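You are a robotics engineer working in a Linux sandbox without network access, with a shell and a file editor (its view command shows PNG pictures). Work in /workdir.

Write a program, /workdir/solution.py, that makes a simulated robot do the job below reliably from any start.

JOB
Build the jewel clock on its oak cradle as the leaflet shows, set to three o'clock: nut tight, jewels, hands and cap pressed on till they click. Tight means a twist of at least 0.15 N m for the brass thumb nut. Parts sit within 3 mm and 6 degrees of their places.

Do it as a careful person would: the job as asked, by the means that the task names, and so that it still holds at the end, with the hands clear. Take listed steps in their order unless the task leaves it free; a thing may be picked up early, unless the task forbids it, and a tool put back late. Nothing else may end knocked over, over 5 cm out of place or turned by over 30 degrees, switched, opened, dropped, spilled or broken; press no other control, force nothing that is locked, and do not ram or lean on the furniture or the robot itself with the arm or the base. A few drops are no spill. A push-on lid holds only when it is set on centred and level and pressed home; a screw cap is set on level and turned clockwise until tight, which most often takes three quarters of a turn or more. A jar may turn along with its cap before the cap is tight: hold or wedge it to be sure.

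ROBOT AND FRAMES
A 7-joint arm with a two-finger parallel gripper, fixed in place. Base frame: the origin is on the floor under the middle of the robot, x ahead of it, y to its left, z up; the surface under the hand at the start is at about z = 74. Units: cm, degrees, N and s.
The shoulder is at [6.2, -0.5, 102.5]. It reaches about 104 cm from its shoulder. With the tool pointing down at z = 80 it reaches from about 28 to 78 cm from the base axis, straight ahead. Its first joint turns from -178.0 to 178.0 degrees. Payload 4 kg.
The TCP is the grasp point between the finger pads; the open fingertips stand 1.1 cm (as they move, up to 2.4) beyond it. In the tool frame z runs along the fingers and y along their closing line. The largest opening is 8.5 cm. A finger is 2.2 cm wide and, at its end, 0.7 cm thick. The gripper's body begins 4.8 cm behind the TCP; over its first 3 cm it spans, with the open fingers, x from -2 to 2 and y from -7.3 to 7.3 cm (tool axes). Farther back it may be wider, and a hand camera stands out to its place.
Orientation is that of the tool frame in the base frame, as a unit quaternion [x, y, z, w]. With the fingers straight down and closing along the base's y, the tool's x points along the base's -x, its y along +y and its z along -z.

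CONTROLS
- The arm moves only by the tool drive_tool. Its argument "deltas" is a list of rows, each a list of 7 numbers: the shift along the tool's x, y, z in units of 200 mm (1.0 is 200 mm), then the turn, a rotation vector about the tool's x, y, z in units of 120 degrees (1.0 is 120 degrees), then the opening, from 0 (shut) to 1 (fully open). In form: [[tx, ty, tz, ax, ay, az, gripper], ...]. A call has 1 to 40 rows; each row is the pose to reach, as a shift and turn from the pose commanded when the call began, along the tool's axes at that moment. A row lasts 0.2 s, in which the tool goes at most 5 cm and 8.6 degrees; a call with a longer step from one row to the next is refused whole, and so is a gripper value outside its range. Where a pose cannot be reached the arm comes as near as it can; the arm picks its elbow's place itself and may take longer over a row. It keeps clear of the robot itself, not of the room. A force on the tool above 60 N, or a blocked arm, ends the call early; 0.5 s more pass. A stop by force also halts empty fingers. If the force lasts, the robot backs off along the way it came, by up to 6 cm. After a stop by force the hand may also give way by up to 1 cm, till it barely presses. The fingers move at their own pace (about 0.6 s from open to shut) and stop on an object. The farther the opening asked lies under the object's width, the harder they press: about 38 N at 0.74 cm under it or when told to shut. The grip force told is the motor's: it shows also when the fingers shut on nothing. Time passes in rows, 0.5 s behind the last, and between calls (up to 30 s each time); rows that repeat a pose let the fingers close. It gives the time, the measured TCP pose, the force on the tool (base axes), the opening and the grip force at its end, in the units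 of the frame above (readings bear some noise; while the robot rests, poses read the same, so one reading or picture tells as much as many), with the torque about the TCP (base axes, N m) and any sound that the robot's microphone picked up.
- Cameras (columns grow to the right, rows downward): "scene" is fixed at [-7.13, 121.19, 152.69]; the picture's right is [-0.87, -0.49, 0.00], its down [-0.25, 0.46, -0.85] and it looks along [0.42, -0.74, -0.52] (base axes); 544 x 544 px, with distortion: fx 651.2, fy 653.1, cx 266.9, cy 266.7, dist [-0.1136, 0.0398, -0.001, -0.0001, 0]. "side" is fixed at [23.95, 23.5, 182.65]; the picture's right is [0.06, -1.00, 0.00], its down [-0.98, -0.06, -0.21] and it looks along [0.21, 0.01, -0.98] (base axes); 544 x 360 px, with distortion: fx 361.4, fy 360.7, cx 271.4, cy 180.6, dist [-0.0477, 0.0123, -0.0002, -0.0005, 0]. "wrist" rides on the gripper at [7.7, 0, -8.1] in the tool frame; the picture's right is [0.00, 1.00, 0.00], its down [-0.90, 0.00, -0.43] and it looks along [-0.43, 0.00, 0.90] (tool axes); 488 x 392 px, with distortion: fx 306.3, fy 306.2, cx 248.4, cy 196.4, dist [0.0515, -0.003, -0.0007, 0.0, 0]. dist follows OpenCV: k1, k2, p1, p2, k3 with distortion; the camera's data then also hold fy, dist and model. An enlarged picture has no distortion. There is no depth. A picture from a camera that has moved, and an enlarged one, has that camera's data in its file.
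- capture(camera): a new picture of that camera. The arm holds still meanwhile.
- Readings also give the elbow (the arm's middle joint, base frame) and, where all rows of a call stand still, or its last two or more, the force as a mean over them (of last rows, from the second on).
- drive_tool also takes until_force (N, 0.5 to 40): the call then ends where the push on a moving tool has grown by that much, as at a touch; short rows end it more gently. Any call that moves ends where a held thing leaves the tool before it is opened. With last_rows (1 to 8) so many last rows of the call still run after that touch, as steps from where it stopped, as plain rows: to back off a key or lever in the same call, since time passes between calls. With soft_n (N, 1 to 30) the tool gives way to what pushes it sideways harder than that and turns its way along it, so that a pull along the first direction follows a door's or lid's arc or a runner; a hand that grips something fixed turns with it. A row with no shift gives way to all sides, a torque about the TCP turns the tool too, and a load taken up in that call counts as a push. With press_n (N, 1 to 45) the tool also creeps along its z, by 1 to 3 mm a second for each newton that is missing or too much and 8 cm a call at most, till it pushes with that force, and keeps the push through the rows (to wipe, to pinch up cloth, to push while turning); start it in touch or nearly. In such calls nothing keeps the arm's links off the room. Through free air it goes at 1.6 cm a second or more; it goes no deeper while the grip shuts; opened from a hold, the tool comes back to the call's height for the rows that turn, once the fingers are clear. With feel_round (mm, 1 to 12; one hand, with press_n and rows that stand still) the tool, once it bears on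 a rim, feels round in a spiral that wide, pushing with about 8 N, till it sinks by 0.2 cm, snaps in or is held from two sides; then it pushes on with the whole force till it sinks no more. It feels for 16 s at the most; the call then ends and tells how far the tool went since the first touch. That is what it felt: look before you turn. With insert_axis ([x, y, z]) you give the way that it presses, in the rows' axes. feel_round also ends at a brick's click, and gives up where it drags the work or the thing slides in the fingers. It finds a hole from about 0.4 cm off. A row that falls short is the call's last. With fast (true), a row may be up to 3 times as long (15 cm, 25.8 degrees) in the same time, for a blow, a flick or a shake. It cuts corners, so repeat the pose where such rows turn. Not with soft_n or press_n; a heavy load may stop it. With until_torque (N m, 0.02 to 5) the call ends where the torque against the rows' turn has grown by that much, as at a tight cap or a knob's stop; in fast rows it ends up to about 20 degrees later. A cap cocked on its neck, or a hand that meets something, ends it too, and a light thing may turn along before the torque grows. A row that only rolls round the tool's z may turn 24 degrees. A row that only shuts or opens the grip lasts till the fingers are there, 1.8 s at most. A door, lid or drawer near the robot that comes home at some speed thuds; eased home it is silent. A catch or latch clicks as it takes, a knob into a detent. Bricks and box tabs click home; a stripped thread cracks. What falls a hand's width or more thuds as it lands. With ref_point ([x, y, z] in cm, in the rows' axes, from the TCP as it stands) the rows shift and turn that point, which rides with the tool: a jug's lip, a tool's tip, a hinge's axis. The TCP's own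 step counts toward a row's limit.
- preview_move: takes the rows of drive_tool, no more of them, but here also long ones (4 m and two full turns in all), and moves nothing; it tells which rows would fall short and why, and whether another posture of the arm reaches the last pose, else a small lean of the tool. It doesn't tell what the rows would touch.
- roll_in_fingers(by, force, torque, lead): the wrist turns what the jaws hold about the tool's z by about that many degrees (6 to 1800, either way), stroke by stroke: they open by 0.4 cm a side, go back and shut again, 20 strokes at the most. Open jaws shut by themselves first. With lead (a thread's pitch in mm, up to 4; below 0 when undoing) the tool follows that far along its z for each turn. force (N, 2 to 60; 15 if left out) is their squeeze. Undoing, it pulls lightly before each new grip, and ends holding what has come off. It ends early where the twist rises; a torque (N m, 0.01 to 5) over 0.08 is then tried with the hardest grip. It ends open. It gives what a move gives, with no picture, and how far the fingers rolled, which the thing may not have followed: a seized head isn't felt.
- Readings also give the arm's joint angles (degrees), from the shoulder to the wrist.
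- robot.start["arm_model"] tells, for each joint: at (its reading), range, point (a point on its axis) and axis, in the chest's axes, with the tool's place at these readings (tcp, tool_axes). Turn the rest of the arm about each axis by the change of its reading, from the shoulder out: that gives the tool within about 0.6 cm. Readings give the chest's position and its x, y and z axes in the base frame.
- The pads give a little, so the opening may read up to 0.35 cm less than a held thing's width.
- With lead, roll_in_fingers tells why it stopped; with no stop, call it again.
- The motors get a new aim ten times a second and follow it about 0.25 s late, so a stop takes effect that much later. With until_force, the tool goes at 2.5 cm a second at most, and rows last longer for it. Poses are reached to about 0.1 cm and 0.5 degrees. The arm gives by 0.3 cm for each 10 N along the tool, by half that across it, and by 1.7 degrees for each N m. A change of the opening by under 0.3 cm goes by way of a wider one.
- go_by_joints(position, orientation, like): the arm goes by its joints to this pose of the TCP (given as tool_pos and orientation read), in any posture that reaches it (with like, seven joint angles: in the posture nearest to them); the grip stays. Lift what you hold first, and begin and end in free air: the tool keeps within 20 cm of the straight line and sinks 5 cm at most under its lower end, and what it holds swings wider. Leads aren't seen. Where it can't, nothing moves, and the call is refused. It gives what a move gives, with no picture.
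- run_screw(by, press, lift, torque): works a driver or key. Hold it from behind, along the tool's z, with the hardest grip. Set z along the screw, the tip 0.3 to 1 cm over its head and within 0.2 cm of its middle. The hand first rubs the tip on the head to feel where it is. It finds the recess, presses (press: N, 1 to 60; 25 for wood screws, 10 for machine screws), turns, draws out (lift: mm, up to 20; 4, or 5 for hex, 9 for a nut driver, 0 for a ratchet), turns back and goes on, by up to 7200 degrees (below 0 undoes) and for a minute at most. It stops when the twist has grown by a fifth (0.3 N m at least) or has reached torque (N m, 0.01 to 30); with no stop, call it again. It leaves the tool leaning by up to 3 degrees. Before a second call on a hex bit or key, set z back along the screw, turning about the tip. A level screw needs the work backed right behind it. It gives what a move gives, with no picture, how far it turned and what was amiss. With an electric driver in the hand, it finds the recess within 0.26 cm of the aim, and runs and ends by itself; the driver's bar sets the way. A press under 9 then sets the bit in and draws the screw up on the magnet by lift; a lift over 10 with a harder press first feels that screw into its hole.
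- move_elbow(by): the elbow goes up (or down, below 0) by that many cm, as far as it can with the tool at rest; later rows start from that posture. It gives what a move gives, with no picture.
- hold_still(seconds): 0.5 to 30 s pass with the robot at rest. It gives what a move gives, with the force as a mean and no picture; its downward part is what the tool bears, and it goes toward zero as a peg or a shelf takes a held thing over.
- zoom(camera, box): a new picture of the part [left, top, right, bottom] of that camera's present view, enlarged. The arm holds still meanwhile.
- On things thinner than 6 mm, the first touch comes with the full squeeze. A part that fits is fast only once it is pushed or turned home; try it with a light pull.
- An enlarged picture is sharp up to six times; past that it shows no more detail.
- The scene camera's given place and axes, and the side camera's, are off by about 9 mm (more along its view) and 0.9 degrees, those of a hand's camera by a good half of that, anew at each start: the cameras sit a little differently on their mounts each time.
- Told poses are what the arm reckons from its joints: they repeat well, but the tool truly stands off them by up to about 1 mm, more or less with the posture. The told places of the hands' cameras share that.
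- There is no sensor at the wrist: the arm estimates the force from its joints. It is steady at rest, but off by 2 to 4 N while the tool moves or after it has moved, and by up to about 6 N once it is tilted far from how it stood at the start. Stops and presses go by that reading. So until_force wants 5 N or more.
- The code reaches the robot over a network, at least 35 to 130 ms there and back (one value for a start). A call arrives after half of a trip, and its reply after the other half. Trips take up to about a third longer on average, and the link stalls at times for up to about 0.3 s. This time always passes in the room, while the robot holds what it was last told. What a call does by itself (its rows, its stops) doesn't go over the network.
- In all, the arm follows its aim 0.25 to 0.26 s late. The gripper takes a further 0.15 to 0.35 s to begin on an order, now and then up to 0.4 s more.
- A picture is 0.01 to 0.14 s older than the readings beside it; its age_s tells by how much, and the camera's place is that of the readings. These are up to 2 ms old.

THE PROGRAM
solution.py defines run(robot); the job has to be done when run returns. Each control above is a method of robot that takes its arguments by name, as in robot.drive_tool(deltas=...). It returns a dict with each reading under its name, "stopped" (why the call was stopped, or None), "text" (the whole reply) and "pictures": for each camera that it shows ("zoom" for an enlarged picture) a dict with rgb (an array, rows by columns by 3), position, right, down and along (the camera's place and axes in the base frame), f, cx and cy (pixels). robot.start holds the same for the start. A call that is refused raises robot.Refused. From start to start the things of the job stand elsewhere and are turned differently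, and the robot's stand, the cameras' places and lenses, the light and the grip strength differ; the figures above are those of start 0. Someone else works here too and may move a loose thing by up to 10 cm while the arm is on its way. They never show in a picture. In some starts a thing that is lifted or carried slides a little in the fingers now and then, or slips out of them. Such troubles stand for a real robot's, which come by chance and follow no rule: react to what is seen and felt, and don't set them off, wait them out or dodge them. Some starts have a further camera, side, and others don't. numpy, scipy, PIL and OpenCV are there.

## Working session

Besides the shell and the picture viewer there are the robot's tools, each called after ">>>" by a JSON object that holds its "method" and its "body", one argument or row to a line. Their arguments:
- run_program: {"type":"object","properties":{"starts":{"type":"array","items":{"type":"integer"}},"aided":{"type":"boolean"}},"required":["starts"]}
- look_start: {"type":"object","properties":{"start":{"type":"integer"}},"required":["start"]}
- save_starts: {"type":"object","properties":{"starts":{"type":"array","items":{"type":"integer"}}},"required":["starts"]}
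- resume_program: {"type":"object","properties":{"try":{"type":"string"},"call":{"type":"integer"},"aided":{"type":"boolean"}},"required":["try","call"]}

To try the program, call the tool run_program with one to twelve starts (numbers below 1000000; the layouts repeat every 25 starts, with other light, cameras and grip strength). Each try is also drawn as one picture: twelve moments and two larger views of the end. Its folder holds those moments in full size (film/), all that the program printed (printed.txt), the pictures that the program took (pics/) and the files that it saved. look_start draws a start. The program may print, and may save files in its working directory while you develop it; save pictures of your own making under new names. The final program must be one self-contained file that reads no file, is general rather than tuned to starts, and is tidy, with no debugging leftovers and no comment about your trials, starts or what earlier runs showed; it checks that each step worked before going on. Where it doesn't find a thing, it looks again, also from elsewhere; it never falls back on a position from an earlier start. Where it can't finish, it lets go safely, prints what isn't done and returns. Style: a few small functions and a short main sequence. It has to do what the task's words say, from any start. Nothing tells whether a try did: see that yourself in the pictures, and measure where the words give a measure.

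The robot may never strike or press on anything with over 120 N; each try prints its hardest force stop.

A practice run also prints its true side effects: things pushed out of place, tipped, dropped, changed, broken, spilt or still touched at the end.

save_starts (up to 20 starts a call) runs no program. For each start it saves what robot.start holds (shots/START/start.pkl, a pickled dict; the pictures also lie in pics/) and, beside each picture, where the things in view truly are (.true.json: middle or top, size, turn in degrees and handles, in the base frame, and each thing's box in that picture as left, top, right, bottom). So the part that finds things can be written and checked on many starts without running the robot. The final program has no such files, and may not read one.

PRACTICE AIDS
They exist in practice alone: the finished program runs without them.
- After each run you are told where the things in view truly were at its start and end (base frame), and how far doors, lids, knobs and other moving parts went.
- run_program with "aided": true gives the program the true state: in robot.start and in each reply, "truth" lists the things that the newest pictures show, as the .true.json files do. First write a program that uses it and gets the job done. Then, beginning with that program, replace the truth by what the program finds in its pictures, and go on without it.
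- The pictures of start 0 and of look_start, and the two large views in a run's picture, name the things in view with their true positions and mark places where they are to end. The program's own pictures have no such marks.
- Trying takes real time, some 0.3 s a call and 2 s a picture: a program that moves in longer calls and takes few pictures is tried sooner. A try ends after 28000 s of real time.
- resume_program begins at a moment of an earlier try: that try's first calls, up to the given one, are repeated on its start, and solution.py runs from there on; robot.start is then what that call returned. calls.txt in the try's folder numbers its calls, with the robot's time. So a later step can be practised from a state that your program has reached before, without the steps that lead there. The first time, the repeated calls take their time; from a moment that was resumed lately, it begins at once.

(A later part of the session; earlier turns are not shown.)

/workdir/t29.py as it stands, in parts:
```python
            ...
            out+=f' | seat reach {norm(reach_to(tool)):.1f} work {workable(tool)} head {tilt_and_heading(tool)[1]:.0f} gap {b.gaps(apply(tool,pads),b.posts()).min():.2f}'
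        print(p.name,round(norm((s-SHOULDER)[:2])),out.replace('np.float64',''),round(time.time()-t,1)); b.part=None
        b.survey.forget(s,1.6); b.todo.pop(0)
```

>>> {"method": "run_program", "body": {
  "starts": [39,42,47,48,38,40,41,43,44,45,46,49]
}}

```text
start 39: the program ran to its end; ended at 973 s after 670 calls; force stops 0; side effects: none; picture: runs/036_start39/film.png
truly, at the start (base frame, cm): black clock movement middle [42.6, 18.2, 78.4], turned -83.0 degrees; red rubber ring middle [48.0, 29.0, 76.1], turned -90.0 degrees; cream clock face middle [64.4, 33.0, 75.7], turned -90.0 degrees; silver washer middle [48.0, 35.0, 76.1], turned -90.0 degrees; brass thumb nut middle [48.3, 51.8, 74.4], turned -42.0 degrees; red jewel middle [73.9, -14.8, 75.7], turned 146.0 degrees; orange jewel middle [40.5, -6.8, 75.0], turned -94.0 degrees; yellow jewel middle [42.2, -21.0, 74.8], turned 157.0 degrees; green jewel middle [60.1, -9.8, 75.7], turned -142.0 degrees; blue jewel middle [68.9, -33.7, 75.7], turned 164.0 degrees; purple jewel middle [73.0, 10.0, 75.7], turned 2.0 degrees; red jewel middle [69.4, -9.6, 75.7], turned 95.0 degrees; orange jewel middle [47.5, -4.5, 75.7], turned -148.0 degrees; yellow jewel middle [54.8, -34.1, 75.7], turned 38.0 degrees; green jewel middle [42.3, 10.8, 74.8], turned 25.0 degrees; blue jewel middle [49.4, -10.3, 75.7], turned -12.0 degrees
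truly, at the end (base frame, cm): black clock movement middle [60.4, 4.4, 79.2], turned -90.0 degrees; red rubber ring middle [59.6, 4.4, 77.3], turned -110.0 degrees; cream clock face middle [60.6, 4.4, 78.3], turned -90.0 degrees; silver washer middle [59.7, 4.4, 79.3], turned -135.0 degrees; brass thumb nut middle [59.6, 4.4, 79.9], turned -120.0 degrees; red jewel middle [52.6, 4.3, 78.9], turned 150.0 degrees; orange jewel middle [65.8, 0.9, 78.9], turned 45.0 degrees; yellow jewel middle [56.1, 10.5, 78.9], turned 172.0 degrees; green jewel middle [59.7, -2.7, 78.9], turned -136.0 degrees; blue jewel middle [63.2, 10.5, 78.9], turned -150.0 degrees; purple jewel middle [65.8, 8.0, 78.9], turned -46.0 degrees; red jewel middle [66.8, 4.4, 78.9], turned 121.0 degrees; orange jewel middle [53.5, 7.9, 78.9], turned -104.0 degrees; yellow jewel middle [63.3, -1.8, 78.9], turned 90.0 degrees; green jewel middle [59.6, 11.5, 78.9], turned 31.0 degrees; blue jewel middle [56.2, -1.8, 78.9], turned 1.0 degrees
The clock is built and shows three o'clock.

start 42: the program ran to its end; ended at 1225 s after 820 calls; force stops 0; side effects: none; picture: runs/036_start42/film.png
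truly, at the start (base frame, cm): black clock movement middle [31.3, 53.3, 78.5], turned -45.0 degrees; red rubber ring middle [24.0, 58.0, 76.1], turned -45.0 degrees; cream clock face middle [32.8, 72.4, 75.7], turned -45.0 degrees; silver washer middle [19.8, 62.2, 76.1], turned -45.0 degrees; brass thumb nut middle [31.7, 43.4, 75.1], turned 137.0 degrees; red jewel middle [68.8, 21.3, 75.7], turned 36.0 degrees; orange jewel middle [40.7, 32.9, 74.8], turned -2.0 degrees; yellow jewel middle [51.9, 29.1, 75.7], turned -103.0 degrees; green jewel middle [85.7, 30.5, 75.7], turned 141.0 degrees; blue jewel middle [65.2, 11.9, 75.7], turned 156.0 degrees; purple jewel middle [58.4, 23.9, 75.7], turned -137.0 degrees; red jewel middle [60.1, 10.9, 74.8], turned 167.0 degrees; orange jewel middle [71.4, 16.8, 75.7], turned 125.0 degrees; yellow jewel middle [44.9, 37.0, 75.7], turned 146.0 degrees; green jewel middle [60.0, 59.7, 75.7], turned -27.0 degrees; blue jewel middle [61.1, 36.6, 75.7], turned 144.0 degrees
truly, at the end (base frame, cm): black clock movement middle [50.2, 49.4, 79.2], turned -46.0 degrees; red rubber ring middle [49.7, 48.8, 77.3], turned -67.0 degrees; cream clock face middle [50.3, 49.5, 78.3], turned -45.0 degrees; silver washer middle [49.7, 48.9, 79.3], turned -67.0 degrees; brass thumb nut middle [49.7, 48.9, 79.9], turned 105.0 degrees; red jewel middle [54.7, 53.9, 78.9], turned 76.0 degrees; orange jewel middle [42.8, 47.0, 78.9], turned 43.0 degrees; yellow jewel middle [56.6, 47.1, 78.9], turned -75.0 degrees; green jewel middle [44.6, 53.9, 78.9], turned -180.0 degrees; blue jewel middle [47.8, 55.7, 78.9], turned -162.0 degrees; purple jewel middle [47.9, 42.0, 78.9], turned -136.0 degrees; red jewel middle [44.7, 43.8, 78.9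], turned 150.0 degrees; orange jewel middle [56.5, 50.7, 78.9], turned -165.0 degrees; yellow jewel middle [42.8, 50.7, 78.9], turned 165.0 degrees; green jewel middle [54.7, 43.9, 78.9], turned -15.0 degrees; blue jewel middle [51.6, 42.0, 78.9], turned 151.0 degrees
The clock is built and shows three o'clock.

start 47: the program ran to its end; ended at 967 s after 690 calls; force stops 0; side effects: none; picture: runs/036_start47/film.png
truly, at the start (base frame, cm): black clock movement middle [13.0, 63.9, 78.3], turned 167.0 degrees; red rubber ring middle [27.6, 54.4, 76.1], turned -45.0 degrees; cream clock face middle [36.3, 68.9, 75.7], turned -45.0 degrees; silver washer middle [23.3, 58.7, 76.1], turned -45.0 degrees; brass thumb nut middle [19.0, 59.1, 75.3], turned -42.0 degrees; red jewel middle [41.5, 37.4, 75.7], turned 125.0 degrees; orange jewel middle [69.0, 33.0, 75.7], turned 77.0 degrees; yellow jewel middle [82.3, 32.7, 75.7], turned -75.0 degrees; green jewel middle [68.7, 9.0, 75.7], turned 164.0 degrees; blue jewel middle [75.2, 12.9, 75.7], turned 1.0 degrees; purple jewel middle [68.7, 42.6, 75.7], turned 27.0 degrees; red jewel middle [72.8, 21.8, 75.7], turned -167.0 degrees; orange jewel middle [60.5, 10.5, 74.8], turned 153.0 degrees; yellow jewel middle [62.6, 19.7, 75.7], turned -39.0 degrees; green jewel middle [42.3, 30.1, 74.8], turned -116.0 degrees; blue jewel middle [51.1, 27.6, 75.7], turned -143.0 degrees
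truly, at the end (base frame, cm): black clock movement middle [53.7, 46.0, 79.2], turned -45.0 degrees; red rubber ring middle [53.2, 45.4, 77.3], turned -73.0 degrees; cream clock face middle [53.8, 46.0, 78.3], turned -45.0 degrees; silver washer middle [53.1, 45.4, 79.3], turned -67.0 degrees; brass thumb nut middle [53.1, 45.4, 79.9], turned -91.0 degrees; red jewel middle [48.2, 40.3, 78.9], turned 75.0 degrees; orange jewel middle [60.0, 47.2, 78.9], turned 136.0 degrees; yellow jewel middle [60.0, 43.6, 78.9], turned -30.0 degrees; green jewel middle [48.1, 50.3, 78.9], turned -163.0 degrees; blue jewel middle [51.3, 52.2, 78.9], turned 31.0 degrees; purple jewel middle [51.4, 38.5, 78.9], turned -1.0 degrees; red jewel middle [58.1, 50.4, 78.9], turned -134.0 degrees; orange jewel middle [46.3, 43.5, 78.9], turned -151.0 degrees; yellow jewel middle [46.3, 47.1, 78.9], turned 14.0 degrees; green jewel middle [58.2, 40.4, 78.9], turned -118.0 degrees; blue jewel middle [55.0, 38.5, 78.9], turned -135.0 degrees
The clock is built and shows three o'clock.

start 48: the program ran to its end; ended at 949 s after 676 calls; force stops 0; side effects: none; picture: runs/036_start48/film.png
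truly, at the start (base frame, cm): black clock movement middle [32.9, 42.0, 78.5], turned -34.0 degrees; red rubber ring middle [24.0, 58.0, 76.1], turned -45.0 degrees; cream clock face middle [37.6, 68.4, 75.7], turned -47.0 degrees; silver washer middle [19.8, 62.2, 76.1], turned -45.0 degrees; brass thumb nut middle [24.1, 48.4, 74.4], turned 71.0 degrees; red jewel middle [60.4, 42.7, 75.7], turned -167.0 degrees; orange jewel middle [81.2, 34.2, 75.7], turned -163.0 degrees; yellow jewel middle [55.9, 16.4, 74.8], turned 0.0 degrees; green jewel middle [40.0, 38.3, 75.7], turned -174.0 degrees; blue jewel middle [50.8, 21.1, 74.8], turned -180.0 degrees; purple jewel middle [68.4, 31.0, 75.7], turned 128.0 degrees; red jewel middle [85.3, 29.3, 75.7], turned -12.0 degrees; orange jewel middle [55.1, 24.7, 75.7], turned -142.0 degrees; yellow jewel middle [73.8, 47.0, 75.7], turned 126.0 degrees; green jewel middle [42.1, 29.2, 74.8], turned -123.0 degrees; blue jewel middle [65.5, 22.9, 75.7], turned -21.0 degrees
truly, at the end (base frame, cm): black clock movement middle [49.9, 49.7, 79.2], turned -46.0 degrees; red rubber ring middle [49.3, 49.2, 77.3], turned -67.0 degrees; cream clock face middle [49.9, 49.7, 78.3], turned -44.0 degrees; silver washer middle [49.3, 49.1, 79.3], turned -67.0 degrees; brass thumb nut middle [49.3, 49.1, 79.9], turned 29.0 degrees; red jewel middle [44.3, 44.0, 78.9], turned -150.0 degrees; orange jewel middle [42.5, 47.1, 78.9], turned -120.0 degrees; yellow jewel middle [56.2, 47.3, 78.9], turned 45.0 degrees; green jewel middle [54.4, 44.1, 78.9], turned -179.0 degrees; blue jewel middle [47.4, 55.9, 78.9], turned -149.0 degrees; purple jewel middle [51.1, 55.9, 78.9], turned 93.0 degrees; red jewel middle [54.3, 54.1,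 78.9], turned 0.0 degrees; orange jewel middle [56.2, 50.9, 78.9], turned -75.0 degrees; yellow jewel middle [42.4, 50.8, 78.9], turned 151.0 degrees; green jewel middle [44.3, 54.0, 78.9], turned -120.0 degrees; blue jewel middle [51.2, 42.2, 78.9], turned 1.0 degrees
red jewel at 12: the fingers missed it
The clock is built and shows three o'clock.

start 38: the program ran to its end; ended at 1696 s after 1167 calls; force stops 0; side effects: none; picture: runs/036_start38/film.png
truly, at the start (base frame, cm): black clock movement middle [32.1, 30.5, 78.5], turned -38.0 degrees; red rubber ring middle [24.0, 43.8, 76.1], turned -45.0 degrees; cream clock face middle [32.8, 58.3, 75.7], turned -45.0 degrees; silver washer middle [19.8, 48.1, 76.1], turned -45.0 degrees; brass thumb nut middle [18.6, 54.4, 75.3], turned 45.0 degrees; red jewel middle [83.4, 12.5, 75.7], turned -113.0 degrees; orange jewel middle [34.8, 24.7, 74.8], turned 174.0 degrees; yellow jewel middle [70.0, 31.1, 75.7], turned -175.0 degrees; green jewel middle [44.7, 15.2, 74.8], turned 53.0 degrees; blue jewel middle [56.6, 0.3, 74.8], turned 118.0 degrees; purple jewel middle [69.0, -1.0, 75.7], turned -103.0 degrees; red jewel middle [78.3, 9.5, 75.7], turned -96.0 degrees; orange jewel middle [50.0, 14.8, 75.7], turned 45.0 degrees; yellow jewel middle [68.0, 11.3, 75.7], turned 101.0 degrees; green jewel middle [37.0, 20.6, 74.8], turned 1.0 degrees; blue jewel middle [71.7, 4.0, 75.7], turned 67.0 degrees
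truly, at the end (base frame, cm): black clock movement middle [50.1, 35.3, 79.2], turned -45.0 degrees; red rubber ring middle [49.6, 34.8, 77.3], turned -68.0 degrees; cream clock face middle [50.2, 35.3, 78.3], turned -45.0 degrees; silver washer middle [49.6, 34.7, 79.3], turned -68.0 degrees; brass thumb nut middle [49.5, 34.8, 79.9], turned -9.0 degrees; red jewel middle [44.6, 29.6, 78.9], turned -31.0 degrees; orange jewel middle [42.8, 32.8, 78.9], turned 119.0 degrees; yellow jewel middle [42.7, 36.5, 78.9], turned -74.0 degrees; green jewel middle [54.6, 29.7, 78.9], turned 46.0 degrees; blue jewel middle [51.5, 27.8, 78.9], turned 151.0 degrees; purple jewel middle [51.4, 41.6, 78.9], turned -105.0 degrees; red jewel middle [54.6, 39.7, 78.9], turned -75.0 degrees; orange jewel middle [56.5, 36.6, 78.9], turned 121.0 degrees; yellow jewel middle [56.5, 32.9, 78.9], turned 150.0 degrees; green jewel middle [44.6, 39.7, 78.9], turned 16.0 degrees; blue jewel middle [47.7, 41.5, 78.9], turned 106.0 degrees
orange jewel at 1: the fingers missed it
minute hand: the arm did not get there
minute hand: the fingers met something
Stopped: the minute hand is nowhere to be seen
Not done: minute hand, cap

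start 40: the program ran to its end; ended at 1359 s after 900 calls; force stops 0; side effects: none; picture: runs/036_start40/film.png
truly, at the start (base frame, cm): black clock movement middle [26.7, 42.7, 78.5], turned 170.0 degrees; red rubber ring middle [13.4, 61.5, 76.1], turned -45.0 degrees; cream clock face middle [19.3, 77.3, 75.7], turned 41.0 degrees; silver washer middle [9.2, 65.8, 76.1], turned -45.0 degrees; brass thumb nut middle [35.3, 72.6, 75.3], turned -19.0 degrees; red jewel middle [50.9, 42.9, 75.7], turned 137.0 degrees; orange jewel middle [70.2, 25.2, 74.8], turned 99.0 degrees; yellow jewel middle [51.0, 21.6, 75.7], turned -63.0 degrees; green jewel middle [52.1, 35.7, 75.7], turned 94.0 degrees; blue jewel middle [56.9, 49.7, 75.7], turned -105.0 degrees; purple jewel middle [64.4, 40.4, 75.7], turned 42.0 degrees; red jewel middle [54.9, 39.7, 75.7], turned -100.0 degrees; orange jewel middle [41.8, 24.9, 75.0], turned -47.0 degrees; yellow jewel middle [40.5, 30.5, 75.7], turned 89.0 degrees; green jewel middle [20.9, 49.4, 75.7], turned -135.0 degrees; blue jewel middle [48.1, 18.5, 74.8], turned -157.0 degrees
truly, at the end (base frame, cm): black clock movement middle [39.5, 53.0, 79.2], turned -46.0 degrees; red rubber ring middle [39.0, 52.5, 77.3], turned -76.0 degrees; cream clock face middle [39.6, 53.0, 78.3], turned -44.0 degrees; silver washer middle [39.0, 52.4, 79.3], turned -74.0 degrees; brass thumb nut middle [39.0, 52.4, 79.9], turned -70.0 degrees; red jewel middle [44.0, 57.5, 78.9], turned 150.0 degrees; orange jewel middle [45.8, 54.3, 78.9], turned -123.0 degrees; yellow jewel middle [45.9, 50.6, 78.9], turned -30.0 degrees; green jewel middle [33.9, 57.3, 78.9], turned 106.0 degrees; blue jewel middle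 [40.9, 45.6, 78.9], turned -104.0 degrees; purple jewel middle [37.3, 45.5, 78.9], turned 45.0 degrees; red jewel middle [34.1, 47.3, 78.9], turned -29.0 degrees; orange jewel middle [32.2, 50.5, 78.9], turned 14.0 degrees; yellow jewel middle [32.1, 54.1, 78.9], turned 106.0 degrees; green jewel middle [44.1, 47.4, 78.9], turned -163.0 degrees; blue jewel middle [37.1, 59.2, 78.9], turned -137.0 degrees
purple jewel at 11: the fingers missed it
The clock is built and shows three o'clock.

start 41: the program ran to its end; ended at 1105 s after 764 calls; force stops 0; side effects: none; picture: runs/036_start41/film.png
truly, at the start (base frame, cm): black clock movement middle [7.5, 61.9, 78.5], turned -162.0 degrees; red rubber ring middle [17.0, 50.9, 76.1], turned -45.0 degrees; cream clock face middle [25.7, 65.3, 75.7], turned -45.0 degrees; silver washer middle [12.7, 55.2, 76.1], turned -45.0 degrees; brass thumb nut middle [15.4, 41.8, 74.4], turned 48.0 degrees; red jewel middle [50.3, 8.5, 75.0], turned -44.0 degrees; orange jewel middle [41.7, 57.8, 75.7], turned 42.0 degrees; yellow jewel middle [75.0, 18.8, 75.7], turned 174.0 degrees; green jewel middle [62.7, 39.2, 75.7], turned 69.0 degrees; blue jewel middle [55.2, 18.5, 75.7], turned 97.0 degrees; purple jewel middle [27.9, 29.6, 74.8], turned -55.0 degrees; red jewel middle [68.0, 16.6, 75.7], turned 145.0 degrees; orange jewel middle [44.8, 13.0, 74.8], turned -161.0 degrees; yellow jewel middle [37.6, 22.1, 74.8], turned 132.0 degrees; green jewel middle [61.3, 24.7, 75.7], turned 110.0 degrees; blue jewel middle [66.3, 24.5, 75.7], turned -37.0 degrees
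truly, at the end (base frame, cm): black clock movement middle [43.0, 42.4, 79.2], turned -46.0 degrees; red rubber ring middle [42.4, 41.9, 77.3], turned -70.0 degrees; cream clock face middle [43.1, 42.5, 78.3], turned -45.0 degrees; silver washer middle [42.4, 41.9, 79.3], turned -92.0 degrees; brass thumb nut middle [42.4, 41.9, 79.9], turned 4.0 degrees; red jewel middle [37.4, 36.8, 78.9], turned -30.0 degrees; orange jewel middle [35.6, 40.0, 78.9], turned 46.0 degrees; yellow jewel middle [49.3, 40.0, 78.9], turned -142.0 degrees; green jewel middle [47.5, 36.8, 78.9], turned 90.0 degrees; blue jewel middle [40.6, 48.7, 78.9], turned 136.0 degrees; purple jewel middle [44.3, 48.7, 78.9], turned -120.0 degrees; red jewel middle [47.5, 46.9, 78.9], turned -179.0 degrees; orange jewel middle [49.3, 43.7, 78.9], turned -90.0 degrees; yellow jewel middle [35.6, 43.7, 78.9], turned 89.0 degrees; green jewel middle [37.4, 46.8, 78.9], turned 135.0 degrees; blue jewel middle [44.3, 35.0, 78.9], turned -7.0 degrees
green jewel at 3: the fingers missed it
The clock is built and shows three o'clock.

start 43: the program ran to its end; ended at 1039 s after 754 calls; force stops 0; side effects: none; picture: runs/036_start43/film.png
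truly, at the start (base frame, cm): black clock movement middle [29.9, 51.8, 78.5], turned -147.0 degrees; red rubber ring middle [17.0, 50.9, 76.1], turned -45.0 degrees; cream clock face middle [22.5, 66.9, 75.7], turned 48.0 degrees; silver washer middle [12.7, 55.2, 76.1], turned -45.0 degrees; brass thumb nut middle [11.7, 45.6, 74.4], turned -71.0 degrees; red jewel middle [35.0, 22.0, 74.8], turned -146.0 degrees; orange jewel middle [47.2, 23.1, 75.7], turned 125.0 degrees; yellow jewel middle [62.1, 42.6, 75.7], turned 137.0 degrees; green jewel middle [40.7, 16.7, 74.8], turned -99.0 degrees; blue jewel middle [74.3, 18.0, 75.7], turned -76.0 degrees; purple jewel middle [76.3, 22.3, 75.7], turned 29.0 degrees; red jewel middle [33.1, 33.1, 75.7], turned 100.0 degrees; orange jewel middle [56.4, 16.8, 75.7], turned 50.0 degrees; yellow jewel middle [70.1, 22.2, 75.7], turned -158.0 degrees; green jewel middle [54.0, 12.0, 75.7], turned -162.0 degrees; blue jewel middle [63.4, 23.8, 75.7], turned 132.0 degrees
truly, at the end (base frame, cm): black clock movement middle [43.2, 42.6, 79.2], turned -46.0 degrees; red rubber ring middle [42.6, 42.0, 77.3], turned -73.0 degrees; cream clock face middle [43.3, 42.6, 78.3], turned -45.0 degrees; silver washer middle [42.6, 42.0, 79.3], turned -90.0 degrees; brass thumb nut middle [42.6, 42.0, 79.9], turned -120.0 degrees; red jewel middle [47.6, 47.0, 78.9], turned -134.0 degrees; orange jewel middle [35.8, 40.1, 78.9], turned -179.0 degrees; yellow jewel middle [35.8, 43.8, 78.9], turned -165.0 degrees; green jewel middle [47.7, 37.0, 78.9], turned -90.0 degrees; blue jewel middle [40.7, 48.8, 78.9], turned -30.0 degrees; purple jewel middle [44.4, 48.8, 78.9], turned 16.0 degrees; red jewel middle [37.6, 36.9,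 78.9], turned 60.0 degrees; orange jewel middle [49.5, 43.8, 78.9], turned 119.0 degrees; yellow jewel middle [49.5, 40.2, 78.9], turned -104.0 degrees; green jewel middle [37.6, 46.9, 78.9], turned -119.0 degrees; blue jewel middle [44.5, 35.1, 78.9], turned 150.0 degrees
minute hand: it points the wrong way
The clock is built and shows three o'clock.

start 44: the program ran to its end; ended at 1382 s after 923 calls; force stops 0; side effects: none; picture: runs/036_start44/film.png
truly, at the start (base frame, cm): black clock movement middle [34.9, 42.7, 78.5], turned -45.0 degrees; red rubber ring middle [27.6, 47.4, 76.1], turned -45.0 degrees; cream clock face middle [36.3, 61.8, 75.7], turned -45.0 degrees; silver washer middle [23.3, 51.6, 76.1], turned -45.0 degrees; brass thumb nut middle [14.1, 68.0, 74.4], turned -108.0 degrees; red jewel middle [65.3, 17.7, 75.7], turned -98.0 degrees; orange jewel middle [85.8, 26.1, 75.7], turned 7.0 degrees; yellow jewel middle [34.4, 32.3, 74.8], turned -137.0 degrees; green jewel middle [69.0, 25.5, 75.7], turned 55.0 degrees; blue jewel middle [40.4, 24.5, 74.8], turned -178.0 degrees; purple jewel middle [48.4, 53.7, 75.7], turned 119.0 degrees; red jewel middle [64.3, 31.4, 75.7], turned -173.0 degrees; orange jewel middle [35.9, 28.5, 74.8], turned 153.0 degrees; yellow jewel middle [62.1, 25.7, 75.7], turned -139.0 degrees; green jewel middle [56.7, 10.0, 74.8], turned -82.0 degrees; blue jewel middle [46.9, 49.1, 75.7], turned 51.0 degrees
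truly, at the end (base frame, cm): black clock movement middle [53.7, 38.8, 79.2], turned -45.0 degrees; red rubber ring middle [53.0, 38.2, 77.3], turned -78.0 degrees; cream clock face middle [53.7, 38.8, 78.3], turned -45.0 degrees; silver washer middle [53.1, 38.2, 79.3], turned -69.0 degrees; brass thumb nut middle [53.1, 38.2, 79.9], turned -174.0 degrees; red jewel middle [48.0, 33.2, 78.9], turned -119.0 degrees; orange jewel middle [59.9, 40.0, 78.9], turned -15.0 degrees; yellow jewel middle [46.2, 40.1, 78.9], turned -126.0 degrees; green jewel middle [58.1, 33.2, 78.9], turned 74.0 degrees; blue jewel middle [51.3, 45.1, 78.9], turned -164.0 degrees; purple jewel middle [51.2, 31.4, 78.9], turned 105.0 degrees; red jewel middle [58.1, 43.2, 78.9], turned -180.0 degrees; orange jewel middle [46.2, 36.4, 78.9], turned -180.0 degrees; yellow jewel middle [59.9, 36.3, 78.9], turned -106.0 degrees; green jewel middle [48.1, 43.3, 78.9], turned -75.0 degrees; blue jewel middle [54.9, 31.3, 78.9], turned -28.0 degrees
hour hand: it slipped out of the fingers
Stopped: the minute hand is nowhere to be seen
Not done: minute hand, cap

start 45: the program ran to its end; ended at 1221 s after 834 calls; force stops 0; side effects: none; picture: runs/036_start45/film.png
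truly, at the start (base frame, cm): black clock movement middle [35.6, 42.3, 78.5], turned -112.0 degrees; red rubber ring middle [24.0, 43.8, 76.1], turned -45.0 degrees; cream clock face middle [32.1, 62.4, 75.7], turned 143.0 degrees; silver washer middle [19.8, 48.1, 76.1], turned -45.0 degrees; brass thumb nut middle [44.1, 47.6, 75.3], turned 119.0 degrees; red jewel middle [62.1, -4.8, 74.8], turned 35.0 degrees; orange jewel middle [68.4, 14.1, 75.7], turned -75.0 degrees; yellow jewel middle [81.1, 22.3, 75.7], turned 31.0 degrees; green jewel middle [73.9, 26.2, 75.7], turned 87.0 degrees; blue jewel middle [55.2, 12.5, 75.7], turned 31.0 degrees; purple jewel middle [67.4, 34.6, 75.7], turned 58.0 degrees; red jewel middle [82.1, 10.8, 75.7], turned 150.0 degrees; orange jewel middle [41.2, 15.8, 74.8], turned 14.0 degrees; yellow jewel middle [41.5, 26.0, 75.7], turned 167.0 degrees; green jewel middle [37.9, 21.2, 75.0], turned -45.0 degrees; blue jewel middle [63.9, 19.8, 75.7], turned -150.0 degrees
truly, at the end (base frame, cm): black clock movement middle [50.2, 35.3, 79.2], turned -46.0 degrees; red rubber ring middle [49.6, 34.7, 77.3], turned -62.0 degrees; cream clock face middle [50.2, 35.3, 78.3], turned -45.0 degrees; silver washer middle [49.6, 34.7, 79.3], turned -62.0 degrees; brass thumb nut middle [49.6, 34.7, 79.9], turned 45.0 degrees; red jewel middle [44.6, 29.6, 78.9], turned 121.0 degrees; orange jewel middle [56.4, 36.5, 78.9], turned 0.0 degrees; yellow jewel middle [42.7, 36.5, 78.9], turned 60.0 degrees; green jewel middle [54.6, 29.7, 78.9], turned 105.0 degrees; blue jewel middle [47.7, 41.5, 78.9], turned 56.0 degrees; purple jewel middle [47.8, 27.8, 78.9], turned 60.0 degrees; red jewel middle [54.6, 39.7, 78.9], turned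 -180.0 degrees; orange jewel middle [42.7, 32.8, 78.9], turned 75.0 degrees; yellow jewel middle [56.5, 32.9, 78.9], turned -165.0 degrees; green jewel middle [44.5, 39.7, 78.9], turned -15.0 degrees; blue jewel middle [51.5, 27.8, 78.9], turned -134.0 degrees
face: it slipped out of the fingers
The clock is built and shows three o'clock.

start 46: the program ran to its end; ended at 909 s after 452 calls; force stops 0; side effects: none; picture: runs/036_start46/film.png
truly, at the start (base frame, cm): black clock movement middle [27.8, 49.7, 78.5], turned -45.0 degrees; red rubber ring middle [20.5, 54.4, 76.1], turned -45.0 degrees; cream clock face middle [29.3, 68.9, 75.7], turned -45.0 degrees; silver washer middle [16.3, 58.7, 76.1], turned -45.0 degrees; brass thumb nut middle [17.7, 46.9, 74.4], turned -158.0 degrees; red jewel middle [57.5, 35.1, 75.7], turned 35.0 degrees; orange jewel middle [53.0, 16.7, 75.7], turned -17.0 degrees; yellow jewel middle [56.8, 10.0, 74.8], turned 3.0 degrees; green jewel middle [46.8, 17.4, 74.8], turned -108.0 degrees; blue jewel middle [70.0, 39.0, 75.7], turned -62.0 degrees; purple jewel middle [63.7, 39.0, 75.7], turned -160.0 degrees; red jewel middle [35.4, 34.4, 75.7], turned 6.0 degrees; orange jewel middle [68.0, 8.1, 75.0], turned 59.0 degrees; yellow jewel middle [52.3, 24.0, 75.7], turned -121.0 degrees; green jewel middle [76.1, 29.3, 75.7], turned -73.0 degrees; blue jewel middle [27.2, 35.2, 74.8], turned 145.0 degrees
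truly, at the end (base frame, cm): black clock movement middle [46.6, 45.9, 79.1], turned -45.0 degrees; red rubber ring middle [44.6, 45.8, 77.3], turned -177.0 degrees; cream clock face middle [29.3, 68.9, 75.7], turned -45.0 degrees; silver washer middle [16.3, 58.7, 76.1], turned -45.0 degrees; brass thumb nut middle [17.7, 46.9, 74.4], turned -158.0 degrees; red jewel middle [57.5, 35.1, 75.7], turned 35.0 degrees; orange jewel middle [53.0, 16.7, 75.7], turned -17.0 degrees; yellow jewel middle [56.8, 10.0, 74.8], turned 3.0 degrees; green jewel middle [46.8, 17.4, 74.8], turned -108.0 degrees; blue jewel middle [70.0, 39.0, 75.7], turned -62.0 degrees; purple jewel middle [63.7, 39.0, 75.7], turned -160.0 degrees; red jewel middle [35.4, 34.4, 75.7], turned 6.0 degrees; orange jewel middle [68.0, 8.1, 75.0], turned 59.0 degrees; yellow jewel middle [52.3, 24.0, 75.7], turned -121.0 degrees; green jewel middle [76.1, 29.3, 75.7], turned -73.0 degrees; blue jewel middle [27.2, 35.2, 74.8], turned 145.0 degrees
rubber ring: the fingers missed it
rubber ring: the fingers missed it
rubber ring: the fingers missed it
rubber ring: the fingers missed it
rubber ring: the fingers missed it
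rubber ring: the fingers missed it
rubber ring: the fingers missed it
rubber ring: the fingers missed it
rubber ring: the fingers missed it
rubber ring: the fingers missed it
rubber ring: the fingers missed it
rubber ring: the fingers missed it
rubber ring: the fingers missed it
rubber ring: the fingers missed it
rubber ring: the fingers missed it
Stopped: the rubber ring could not be fitted
Not done: rubber ring, face, washer, nut, red jewel at 12, orange jewel at 1, yellow jewel at 2, green jewel at 3, blue jewel at 4, purple jewel at 5, red jewel at 6, orange jewel at 7, yellow jewel at 8, green jewel at 9, blue jewel at 10, purple jewel at 11, hour hand, minute hand, cap

start 49: the program ran to its end; ended at 1471 s after 1003 calls; force stops 0; side effects: none; picture: runs/036_start49/film.png
truly, at the start (base frame, cm): black clock movement middle [49.8, 40.5, 78.5], turned -90.0 degrees; red rubber ring middle [48.0, 49.0, 76.1], turned -90.0 degrees; cream clock face middle [64.4, 53.0, 75.7], turned -90.0 degrees; silver washer middle [48.0, 55.0, 76.1], turned -90.0 degrees; brass thumb nut middle [41.1, 40.3, 74.4], turned 0.0 degrees; red jewel middle [62.7, 6.6, 75.7], turned 159.0 degrees; orange jewel middle [63.4, -17.5, 75.0], turned 2.0 degrees; yellow jewel middle [52.2, -12.9, 75.7], turned 88.0 degrees; green jewel middle [61.9, -1.5, 75.7], turned 97.0 degrees; blue jewel middle [42.1, 14.0, 75.0], turned 89.0 degrees; purple jewel middle [73.6, 6.6, 75.7], turned -138.0 degrees; red jewel middle [45.2, 20.6, 75.7], turned 113.0 degrees; orange jewel middle [48.5, -9.4, 75.7], turned -149.0 degrees; yellow jewel middle [44.2, -14.9, 75.7], turned -47.0 degrees; green jewel middle [41.9, 27.3, 74.8], turned 95.0 degrees; blue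 jewel middle [73.8, 1.4, 75.7], turned -33.0 degrees
truly, at the end (base frame, cm): black clock movement middle [60.5, 24.6, 79.2], turned -90.0 degrees; red rubber ring middle [59.7, 24.6, 77.3], turned -102.0 degrees; cream clock face middle [60.6, 24.6, 78.3], turned -89.0 degrees; silver washer middle [59.7, 24.6, 79.3], turned -130.0 degrees; brass thumb nut middle [59.7, 24.6, 79.9], turned -50.0 degrees; red jewel middle [52.6, 24.5, 78.9], turned -130.0 degrees; orange jewel middle [53.5, 28.1, 78.9], turned 60.0 degrees; yellow jewel middle [63.3, 18.5, 78.9], turned 121.0 degrees; green jewel middle [59.6, 31.7, 78.9], turned 134.0 degrees; blue jewel middle [56.2, 18.4, 78.9], turned -149.0 degrees; purple jewel middle [53.6, 21.0, 78.9], turned -180.0 degrees; red jewel middle [66.8, 24.7, 78.9], turned 96.0 degrees; orange jewel middle [65.9, 21.1, 78.9], turned -82.0 degrees; yellow jewel middle [56.1, 30.7, 78.9], turned 0.0 degrees; green jewel middle [59.7, 17.5, 78.9], turned 110.0 degrees; blue jewel middle [63.2, 30.8, 78.9], turned -60.0 degrees
face: it has been moved
minute hand: the fingers missed it
minute hand: the fingers missed it
minute hand: the arm did not get there
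minute hand: the arm did not get there
minute hand: the arm did not get there
minute hand: the arm did not get there
minute hand: the arm did not get there
minute hand: the arm did not get there
minute hand: the arm did not get there
minute hand: the arm did not get there
minute hand: the arm did not get there
minute hand: the arm did not get there
minute hand: the arm did not get there
Stopped: the minute hand could not be fitted
Not done: minute hand, cap
```

```bash
cd /workdir; f(){ sed 's/np.float64//g' | tr -s ' ' | cut -c1-135; }; grep -H DROP runs/036*/trace.txt | f; echo ---38; sed -n '/next minute hand/,$p' runs/036_start38/trace.txt | grep -v " hub " | f | head -60; echo ---46; sed -n '/next rubber/,$p' runs/036_start46/trace.txt | f | head -40
```

```text
runs/036_start38/trace.txt:[111] DROP washer [-8.78 22.8 4.68]
runs/036_start38/trace.txt:[161] DROP nut [-5.78 25.49 4.55]
runs/036_start38/trace.txt:[574] DROP yellow jewel at 8 [ 7.12 -10.02 3.61]
runs/036_start38/trace.txt:[695] DROP hour hand [2.04 2.76 6.53]
runs/036_start38/trace.txt:[807] DROP minute hand [ 2.16 -4.51 6.69]
runs/036_start40/trace.txt:[627] DROP purple jewel at 11 [5.82 0.91 5.8 ]
runs/036_start40/trace.txt:[743] DROP hour hand [4.75 7.73 4.84]
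runs/036_start40/trace.txt:[804] DROP minute hand [-6.35 -4.13 6.12]
runs/036_start40/trace.txt:[863] DROP cap [ -3. -18.22 4.76]
runs/036_start41/trace.txt:[533] DROP yellow jewel at 8 [-12.26 -4.1 3.75]
runs/036_start41/trace.txt:[706] DROP minute hand [-0.07 0.06 7.06]
runs/036_start43/trace.txt:[68] DROP rubber ring [0. 0.01 6.99]
runs/036_start43/trace.txt:[585] DROP hour hand [ 0.42 -3.63 6.4 ]
runs/036_start43/trace.txt:[638] DROP minute hand [-0.06 0.03 7.05]
runs/036_start43/trace.txt:[710] DROP cap [ 2.48 -7.47 6.51]
runs/036_start44/trace.txt:[46] DROP movement [0.02 0. 1.32]
runs/036_start44/trace.txt:[164] DROP nut [-0.01 -0. 7. ]
runs/036_start44/trace.txt:[661] DROP minute hand [-0.01 0. 7.05]
runs/036_start45/trace.txt:[67] DROP rubber ring [-8.1 17.14 4.91]
runs/036_start45/trace.txt:[485] DROP purple jewel at 5 [ 5.89 -12.49 3.2 ]
runs/036_start45/trace.txt:[673] DROP blue jewel at 10 [3.54 6.13 2.9 ]
runs/036_start45/trace.txt:[726] DROP hour hand [ -1.08 -13.42 6.22]
runs/036_start45/trace.txt:[797] DROP cap [-11.01 -22.12 4.49]
runs/036_start46/trace.txt:[69] DROP rubber ring [-2.3 4.92 6.7 ]
runs/036_start49/trace.txt:[375] DROP red jewel at 12 [7.07 0.01 2.9 ]
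runs/036_start49/trace.txt:[661] DROP hour hand [-1. -7.9 5.83]
runs/036_start49/trace.txt:[725] DROP minute hand [-9.46 -9.54 4.73]
---38
[795] == next minute hand 1141.3 J3 11.0
[795] try 1.41 [ 12.5 -25.33 -1.9 ]
[799] recognise minute hand True 0.84 [ 12.45 -25.28 -2.61 -3.28 -0.15 25.08]
[799] hold 1.05 1.05 [-22.5, 10] 10.0 26.97
[802] above 0.83 [ 0.01 0.01 -0. -0. 0. 0.1 ] [-0. 0.02 -0.02 0.04 -0.1 0.05]
[805] grip 1.47 32.7
[807] DROP minute hand [ 2.16 -4.51 6.69]
[809] TROUBLE minute hand dropped for the test
[820] clock 0.7 [ 0.01 0.07 -0. 0. 0. -0.04]
[824] seated minute hand 0.59 [ 0.01 0. -0.83 0.09 -0.17 -64.1 ]
[828] on shaft 0.6 [ -0.85 0.5 5.22 -11.07 33.67 33.9 ]
[828] try 1.62 [ 2.5 -4.5 1.3]
[832] recognise minute hand False 0.68 [ 3.23 -2.02 1.99 0.48 43.31 11.86]
[838] try 1.31 [10. 1.17 1.3 ]
[842] recognise minute hand True 0.57 [ 7.25 -0.24 1.59 -40.6 -167.95 17.33]
[847] recognise minute hand True 0.54 [ 7.11 -0.14 2.1 40.31 164.64 22.18]
[852] try 1.19 [ 7.17 -5.33 1.3 ]
[856] recognise minute hand False 0.59 [ 7.66 -4.45 0.34 -61.5 18.38 137.45]
[861] try 1.32 [ 9.67 -1.67 1.3 ]
[865] recognise minute hand True 0.58 [ 7.45 -0.23 1.74 18.86 20.93 155.56]
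[870] recognise minute hand True 0.54 [ 6.81 -0.3 0.44 11.07 6.25 154.19]
[892] try 1.24 [1.67 0.5 1.3 ]
[894] TROUBLE minute hand the arm did not get there
[907] clock 0.72 [ 0.01 0.05 -0. 0. 0. -0.04]
[911] seated minute hand 0.59 [ 0.01 -0. -0.83 0.01 -0.31 -48.33]
[915] on shaft 0.58 [ -0.89 0.39 5.5 -12.98 33.77 35.15]
[915] try 1.13 [ 5.67 -5.17 1.3 ]
[919] recognise minute hand True 0.7 [ 2.5 -3.9 1.32 38.32 12.51 73.98]
[924] recognise minute hand True 0.63 [ 2.91 -4.16 1.97 -131.62 -116.98 11.08]
[924] hold none
[924] hold 2.34 6.48 [(158.0021630699239), 155] -25.0 116.03
[926] above 0.46 [-0.08 -0.03 0.01 0.06 0.15 1.12] [-0.02 0.01 -0. 0.04 -0.01 0.03]
[928] TROUBLE minute hand the fingers met something
[939] clock 0.74 [-0.04 0.09 -0. 0.01 -0. -0.23]
[943] seated minute hand 0.63 [ -0. 0. -0.87 -0.26 -0.08 108.26]
[947] on shaft 0.59 [ -0.87 0.48 5.3 -10.68 34.43 34.39]
[947] try 1.08 [ 2.67 -4.5 1.3 ]
[951] recognise minute hand False 0.73 [ 2.65 -2.78 1.23 -27.4 12.27 135.01]
[956] try 0.94 [-0.17 -3. 1.3 ]
[960] recognise minute hand False 0.69 [ 1.92 -3.1 0.98 -29.16 37.64 71.44]
[965] try 0.93 [11.83 -0.67 -1.9 ]
[969] recognise minute hand False 0.49 [ 9.22 -1.16 -0.78 18.06 36.03 -55.53]
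[974] try 0.88 [-9.33 -6.5 1.3 ]
[980] recognise minute hand False 0.38 [ -7.98 -3.75 -0.25 128.9 13.37 -110.36]
[1002] try 1.13 [ 9.33 -9.67 -1.9 ]
[1006] recognise minute hand True 0.6 [ 11.4 -9.98 -0.17 -56.26 -61.44 70.69]
[1011] recognise minute hand True 0.48 [ 11.45 -8.16 -2.66 -70.22 -62.47 76.86]
[1016] try 1.03 [-11.67 23.67 -1.9 ]
[1020] recognise minute hand False 0.81 [-11.55 24.51 -2.57 0.32 -1.04 60.17]
[1025] try 0.78 [-11.83 29.83 -1.9 ]
[1029] recognise minute hand False 0.8 [-11.55 30.52 -2.48 0.79 -2.55 105.44]
[1034] try 1.45 [12. -2.33 -1.9 ]
[1040] recognise minute hand False 0.48 [ 9.24 -1.29 -1.43 37.44 25.64 -125.22]
[1062] try 0.91 [-1.33 -9.67 -1.9 ]
[1068] recognise minute hand True 0.49 [ 0.24 -7.04 -0.6 -1.32 -2.61 77.67]
[1073] recognise minute hand True 0.47 [ -0.04 -6.27 -0.42 19.72 -19.33 116.77]
[1078] try 1.07 [11.83 2.17 -1.9 ]
[1082] recognise minute hand False 0.49 [ 9.33 1.21 -0.93 -18.13 34.1 55.36]
[1087] try 0.8 [-4.33 -0.17 1.3 ]
[1091] recognise minute hand False 0.7 [-3.19 1.01 0.11 -2.42 44.96 14.03]
---46
[58] == next rubber ring 86.2 J3 -3.1
[58] try 0.97 [-11.5 24.5 -1.9]
[62] recognise rubber ring True 0.71 [-11.47 24.47 -1.63 0.05 1.06 0.54]
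[62] hold 0.2 0.02 [(389.22101044157216), 0] -0.0 -0.0
[64] above 0.9 [-0.01 -0.01 -0. -0. 0. -0. ] [-0. 0.01 0.01 0.06 -0. -0.11]
[67] grip 2.3 20.1
[69] DROP rubber ring [-2.3 4.92 6.7 ]
[71] TROUBLE rubber ring dropped for the test
[82] clock 0.87 [-0.02 0.02 -0. -0. 0. -0.01]
[86] seated rubber ring 0.25 [-0.53 -0.05 0.69 0.02 -0.02 -4.89]
[86] try 1.4 [-1. 1. 1.3]
[90] recognise rubber ring True 0.75 [-0.61 1.31 -0.41 -0.7 0.32 2.46]
[90] hold none
[90] hold none
[90] rescue 7.89 -70.0 0 2.38
[92] above 0.68 [ 0.04 -0.01 -0. -0. 0. 0. ] [ 0.02 -0.02 0.02 -0.15 -0.13 -0.12]
[95] grip 1.82 0.0
[96] TROUBLE rubber ring the fingers missed it
[107] clock 0.87 [-0.02 0.02 -0. -0. 0. -0.02]
[111] seated rubber ring 0.23 [ 0.07 0.01 -0.05 -0.03 -0.01 -5.7 ]
[111] try 1.43 [-0.83 0.83 1.3 ]
[115] recognise rubber ring True 0.7 [-0.61 1.32 -0.41 -0.42 -0.28 3.09]
[115] hold none
[115] hold none
[115] rescue 7.89 -70.0 0 2.39
[117] above 0.66 [ 0.03 -0.01 -0. 0. 0. -0. ] [ 0.02 -0. 0.01 -0.12 -0.07 0.1 ]
[120] grip 1.82 0.1
[121] TROUBLE rubber ring the fingers missed it
[132] clock 0.87 [-0.03 0.02 -0. 0. 0. -0.03]
[136] seated rubber ring 0.24 [-0.47 -0.08 0.8 -0.07 0.06 -7.92]
[136] try 1.4 [-1. 0.83 1.3 ]
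[140] recognise rubber ring True 0.68 [-0.63 1.31 -0.44 -0.73 1.13 2.46]
[140] hold none
[140] hold none
[140] rescue 7.89 -70.0 0 2.38
[142] above 0.65 [ 0.04 -0. -0. 0. 0. 0. ] [ 0.02 -0.02 -0.01 -0.07 -0.13 0.04]
[145] grip 1.82 0.3
[146] TROUBLE rubber ring the fingers missed it
[157] clock 0.88 [-0.03 0.02 -0. 0. 0. -0.03]
[161] seated rubber ring 0.2 [ 0.09 -0.13 -0. 0. 0.01 -0.25]
```

```bash
cd /workdir && f(){ sed 's/np.float64//g' | tr -s ' ' | cut -c1-135; }; echo ---44; sed -n '/next minute hand/,$p' runs/036_start44/trace.txt | grep -v " hub " | f | head -30; echo ---49; sed -n '/next minute hand/,$p' runs/036_start49/trace.txt | grep -v " hub " | f | head -64
```

```text
---44
[649] == next minute hand 899.7 J3 1.0
[649] try 1.22 [ -8.67 -39. -1.9 ]
[653] recognise minute hand True 0.82 [ -8.68 -39.24 -2.55 -0.76 6.36 176.64]
[653] hold 0.56 1.13 [22.5, 0] 1.01 -119.41
[655] above 0.78 [ 0.03 -0. 0. -0. 0.02 0.29] [ 0.04 0.01 -0. 0.16 -0.02 -0.09]
[658] grip 1.49 44.0
[661] DROP minute hand [-0.01 0. 7.05]
[663] TROUBLE minute hand dropped for the test
[674] clock 0.71 [0.01 0.02 0. 0. 0.01 0.21]
[678] seated minute hand 0.46 [ 0.19 0.01 0.97 0.01 0.17 -11.91]
[682] on shaft 0.66 [-0.12 0.01 4.88 2.48 40.37 -0.76]
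[682] try 1.22 [9.67 1.17 1.3 ]
[686] recognise minute hand True 0.49 [ 6.86 -0.16 1.05 -21.44 -27.56 -145.34]
[691] recognise minute hand True 0.43 [ 7.13 0.02 1.27 23.58 -12.82 166.35]
[696] try 1.3 [3.5 0.17 1.3 ]
[700] recognise minute hand False 0.5 [ 3.76 -1.24 0.31 -16.69 0.66 -139.83]
[705] recognise minute hand False 0.48 [ 3.67 -1.23 0.14 -23.24 -2.86 -138.54]
[710] try 1.17 [ 9.5 -1.5 1.3]
[714] recognise minute hand True 0.49 [ 7.53 -0.06 2.41 40.1 -158.17 -2.11]
[719] recognise minute hand True 0.45 [ 7.14 -0.25 2.12 -23.07 171.52 25.8 ]
[724] try 0.9 [-2.17 4. 1.3 ]
[728] recognise minute hand False 0.63 [ 0.19 3.28 0.3 -22.76 24.68 100.55]
[750] try 0.97 [-11.83 23.83 -1.9 ]
[754] recognise minute hand False 0.81 [-11.46 24.53 -2.39 1.01 -0.82 0.04]
[759] try 0.83 [-9.5 -1. 1.3]
[763] recognise minute hand True 0.47 [ -6.65 0.27 1.54 26.74 0.82 -22.84]
[770] recognise minute hand True 0.46 [ -6.67 -0.44 0.78 -22.84 -9.25 20.96]
[775] try 1.07 [1.33 0.67 1.3 ]
[779] recognise minute hand False 0.53 [ 3.08 1.98 2.24 56.94 20.37 -125.91]
[784] try 0.86 [-0.33 -3.17 1.3 ]
---49
[705] == next minute hand 1027.6 J3 -2.0
[705] try 1.09 [-11.67 30.17 -1.9 ]
[709] recognise minute hand False 0.81 [-11.6 30.55 -2.32 2.71 0.64 0.43]
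[714] try 1.0 [-14.17 -14.17 -1.9 ]
[718] recognise minute hand True 0.92 [ -14. -14.23 -2.52 3.61 -1.87 -103.16]
[718] hold 0.56 0.65 [22.5, 0] -0.0 -95.01
[720] above 0.86 [ 0.04 -0.08 -0. 0. -0. -0.01] [-0.03 0.03 -0. -0.07 -0.14 -0.01]
[723] grip 1.47 42.5
[725] DROP minute hand [-9.46 -9.54 4.73]
[727] TROUBLE minute hand dropped for the test
[734] try 1.65 [-10. -10.17 -1.9 ]
[738] recognise minute hand True 0.81 [ -9.62 -9.75 -1.65 91.81 -43.41 -43.92]
[745] recognise minute hand True 0.69 [ -9.68 -9.77 -1.73 87.06 -37.07 -47.82]
[745] hold none
[745] hold 2.41 2.24 [(97.84640228120199), -60] 30.0 17.29
[747] above 0.79 [ 0.07 0.01 0.04 -0.09 0.63 -0. ] [ 0.03 0. -0.01 -0.05 0.06 0.05]
[751] grip 0.0 33.1
[753] TROUBLE minute hand the fingers missed it
[761] try 1.72 [ -9.33 -10. -1.9 ]
[765] recognise minute hand True 0.76 [ -8.86 -9.71 -1.64 80.77 -64.74 -60.52]
[770] recognise minute hand True 0.73 [ -8.87 -9.74 -1.69 85.96 -63.74 -67.79]
[770] hold none
[770] hold 2.09 7.9 [(100.26821364673918), -105] -6.96 -12.33
[774] above 0.67 [ 0.1 0.02 0.02 0.21 -1.14 0.16] [-0.01 0.01 0.01 0.04 -0.13 0.08]
[777] grip 1.63 43.0
[778] spot 2.67 -15.0 [ -2.37 -23.75 0.81] -35.28
[780] down F [1.4, 1.1, 1.1] Tz 0.47 w 1.63 
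[782] == turned minute hand 1168.1 J3 20.0
[782] try 3.14 [ -2. -24. -1.9]
[786] recognise minute hand True 0.81 [ -1.91 -24.17 -1.79 63.47 -93.85 -91.99]
[791] recognise minute hand True 0.76 [ -1.92 -24.17 -1.78 61.42 -89.13 -94.13]
[791] hold none
[791] hold 1.91 1.93 [(97.85935865955719), -50] 40.0 -30.07
[793] above 0.9 [ 0.09 0.01 0.03 0.04 -0.26 -0. ] [ 0.01 0.02 -0.01 -0.06 0. 0.12]
[796] grip 0.0 34.8
[797] TROUBLE minute hand the fingers missed it
[804] try 1.77 [ -2. -25.67 -1.9 ]
[810] recognise minute hand True 0.89 [ -1.8 -25.85 -2.47 -0.26 -0.24 156.64]
[810] hold 0.56 1.22 [-22.5, 0] 0.0 135.25
[810] rescue 3.02 10.0 0 1.75
[814] above 0.85 [ 0.01 0.05 0. -0. -0. 0.17] [-0.02 -0.01 0.01 -0.02 0.01 0.02]
[817] grip 1.57 43.0
[818] spot 2.33 0.0 [ 6. -26. -0.06] 0.0
[822] down F [1.1, 1.2, 4.8] Tz 0.16 w 1.57 
[825] == turned minute hand 1247.8 J3 143.0
[825] try 3.14 [ 6. -26. -1.9]
[833] recognise minute hand True 0.89 [ 6.08 -25.95 -2.45 0.8 2.52 147.27]
[833] hold 0.56 1.16 [-22.5, 0] 0.0 126.01
[837] above 0.89 [-0.03 -0.01 -0. -0. 0. 0. ] [ 0.02 -0.01 -0.02 0.02 -0.06 -0.09]
[840] grip 1.47 42.3
[846] in hand 0.67 [ 0.05 0.07 -0.13 0.75 -1.2 -0. ] 1.47
[846] mark 0.64 [ 0.17 -0.07 0. 0. -0. 0.33]
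[848] in F [1.0, -1.5, 2.6] Tz 0.03 w 1.47 heard: snap|stopped in row 12: FORCE
[848] gap 0.1 [-0.02 -0. ]
[849] let go F [0.8, -2.3, 2.5] Tz 0.1 w 2.27 
[858] TROUBLE minute hand the arm did not get there
[872] TROUBLE minute hand the arm did not get there
[886] TROUBLE minute hand the arm did not get there
[900] TROUBLE minute hand the arm did not get there
[914] TROUBLE minute hand the arm did not get there
[929] TROUBLE minute hand the arm did not get there
[943] TROUBLE minute hand the arm did not get there
[957] TROUBLE minute hand the arm did not get there
[971] TROUBLE minute hand the arm did not get there
```

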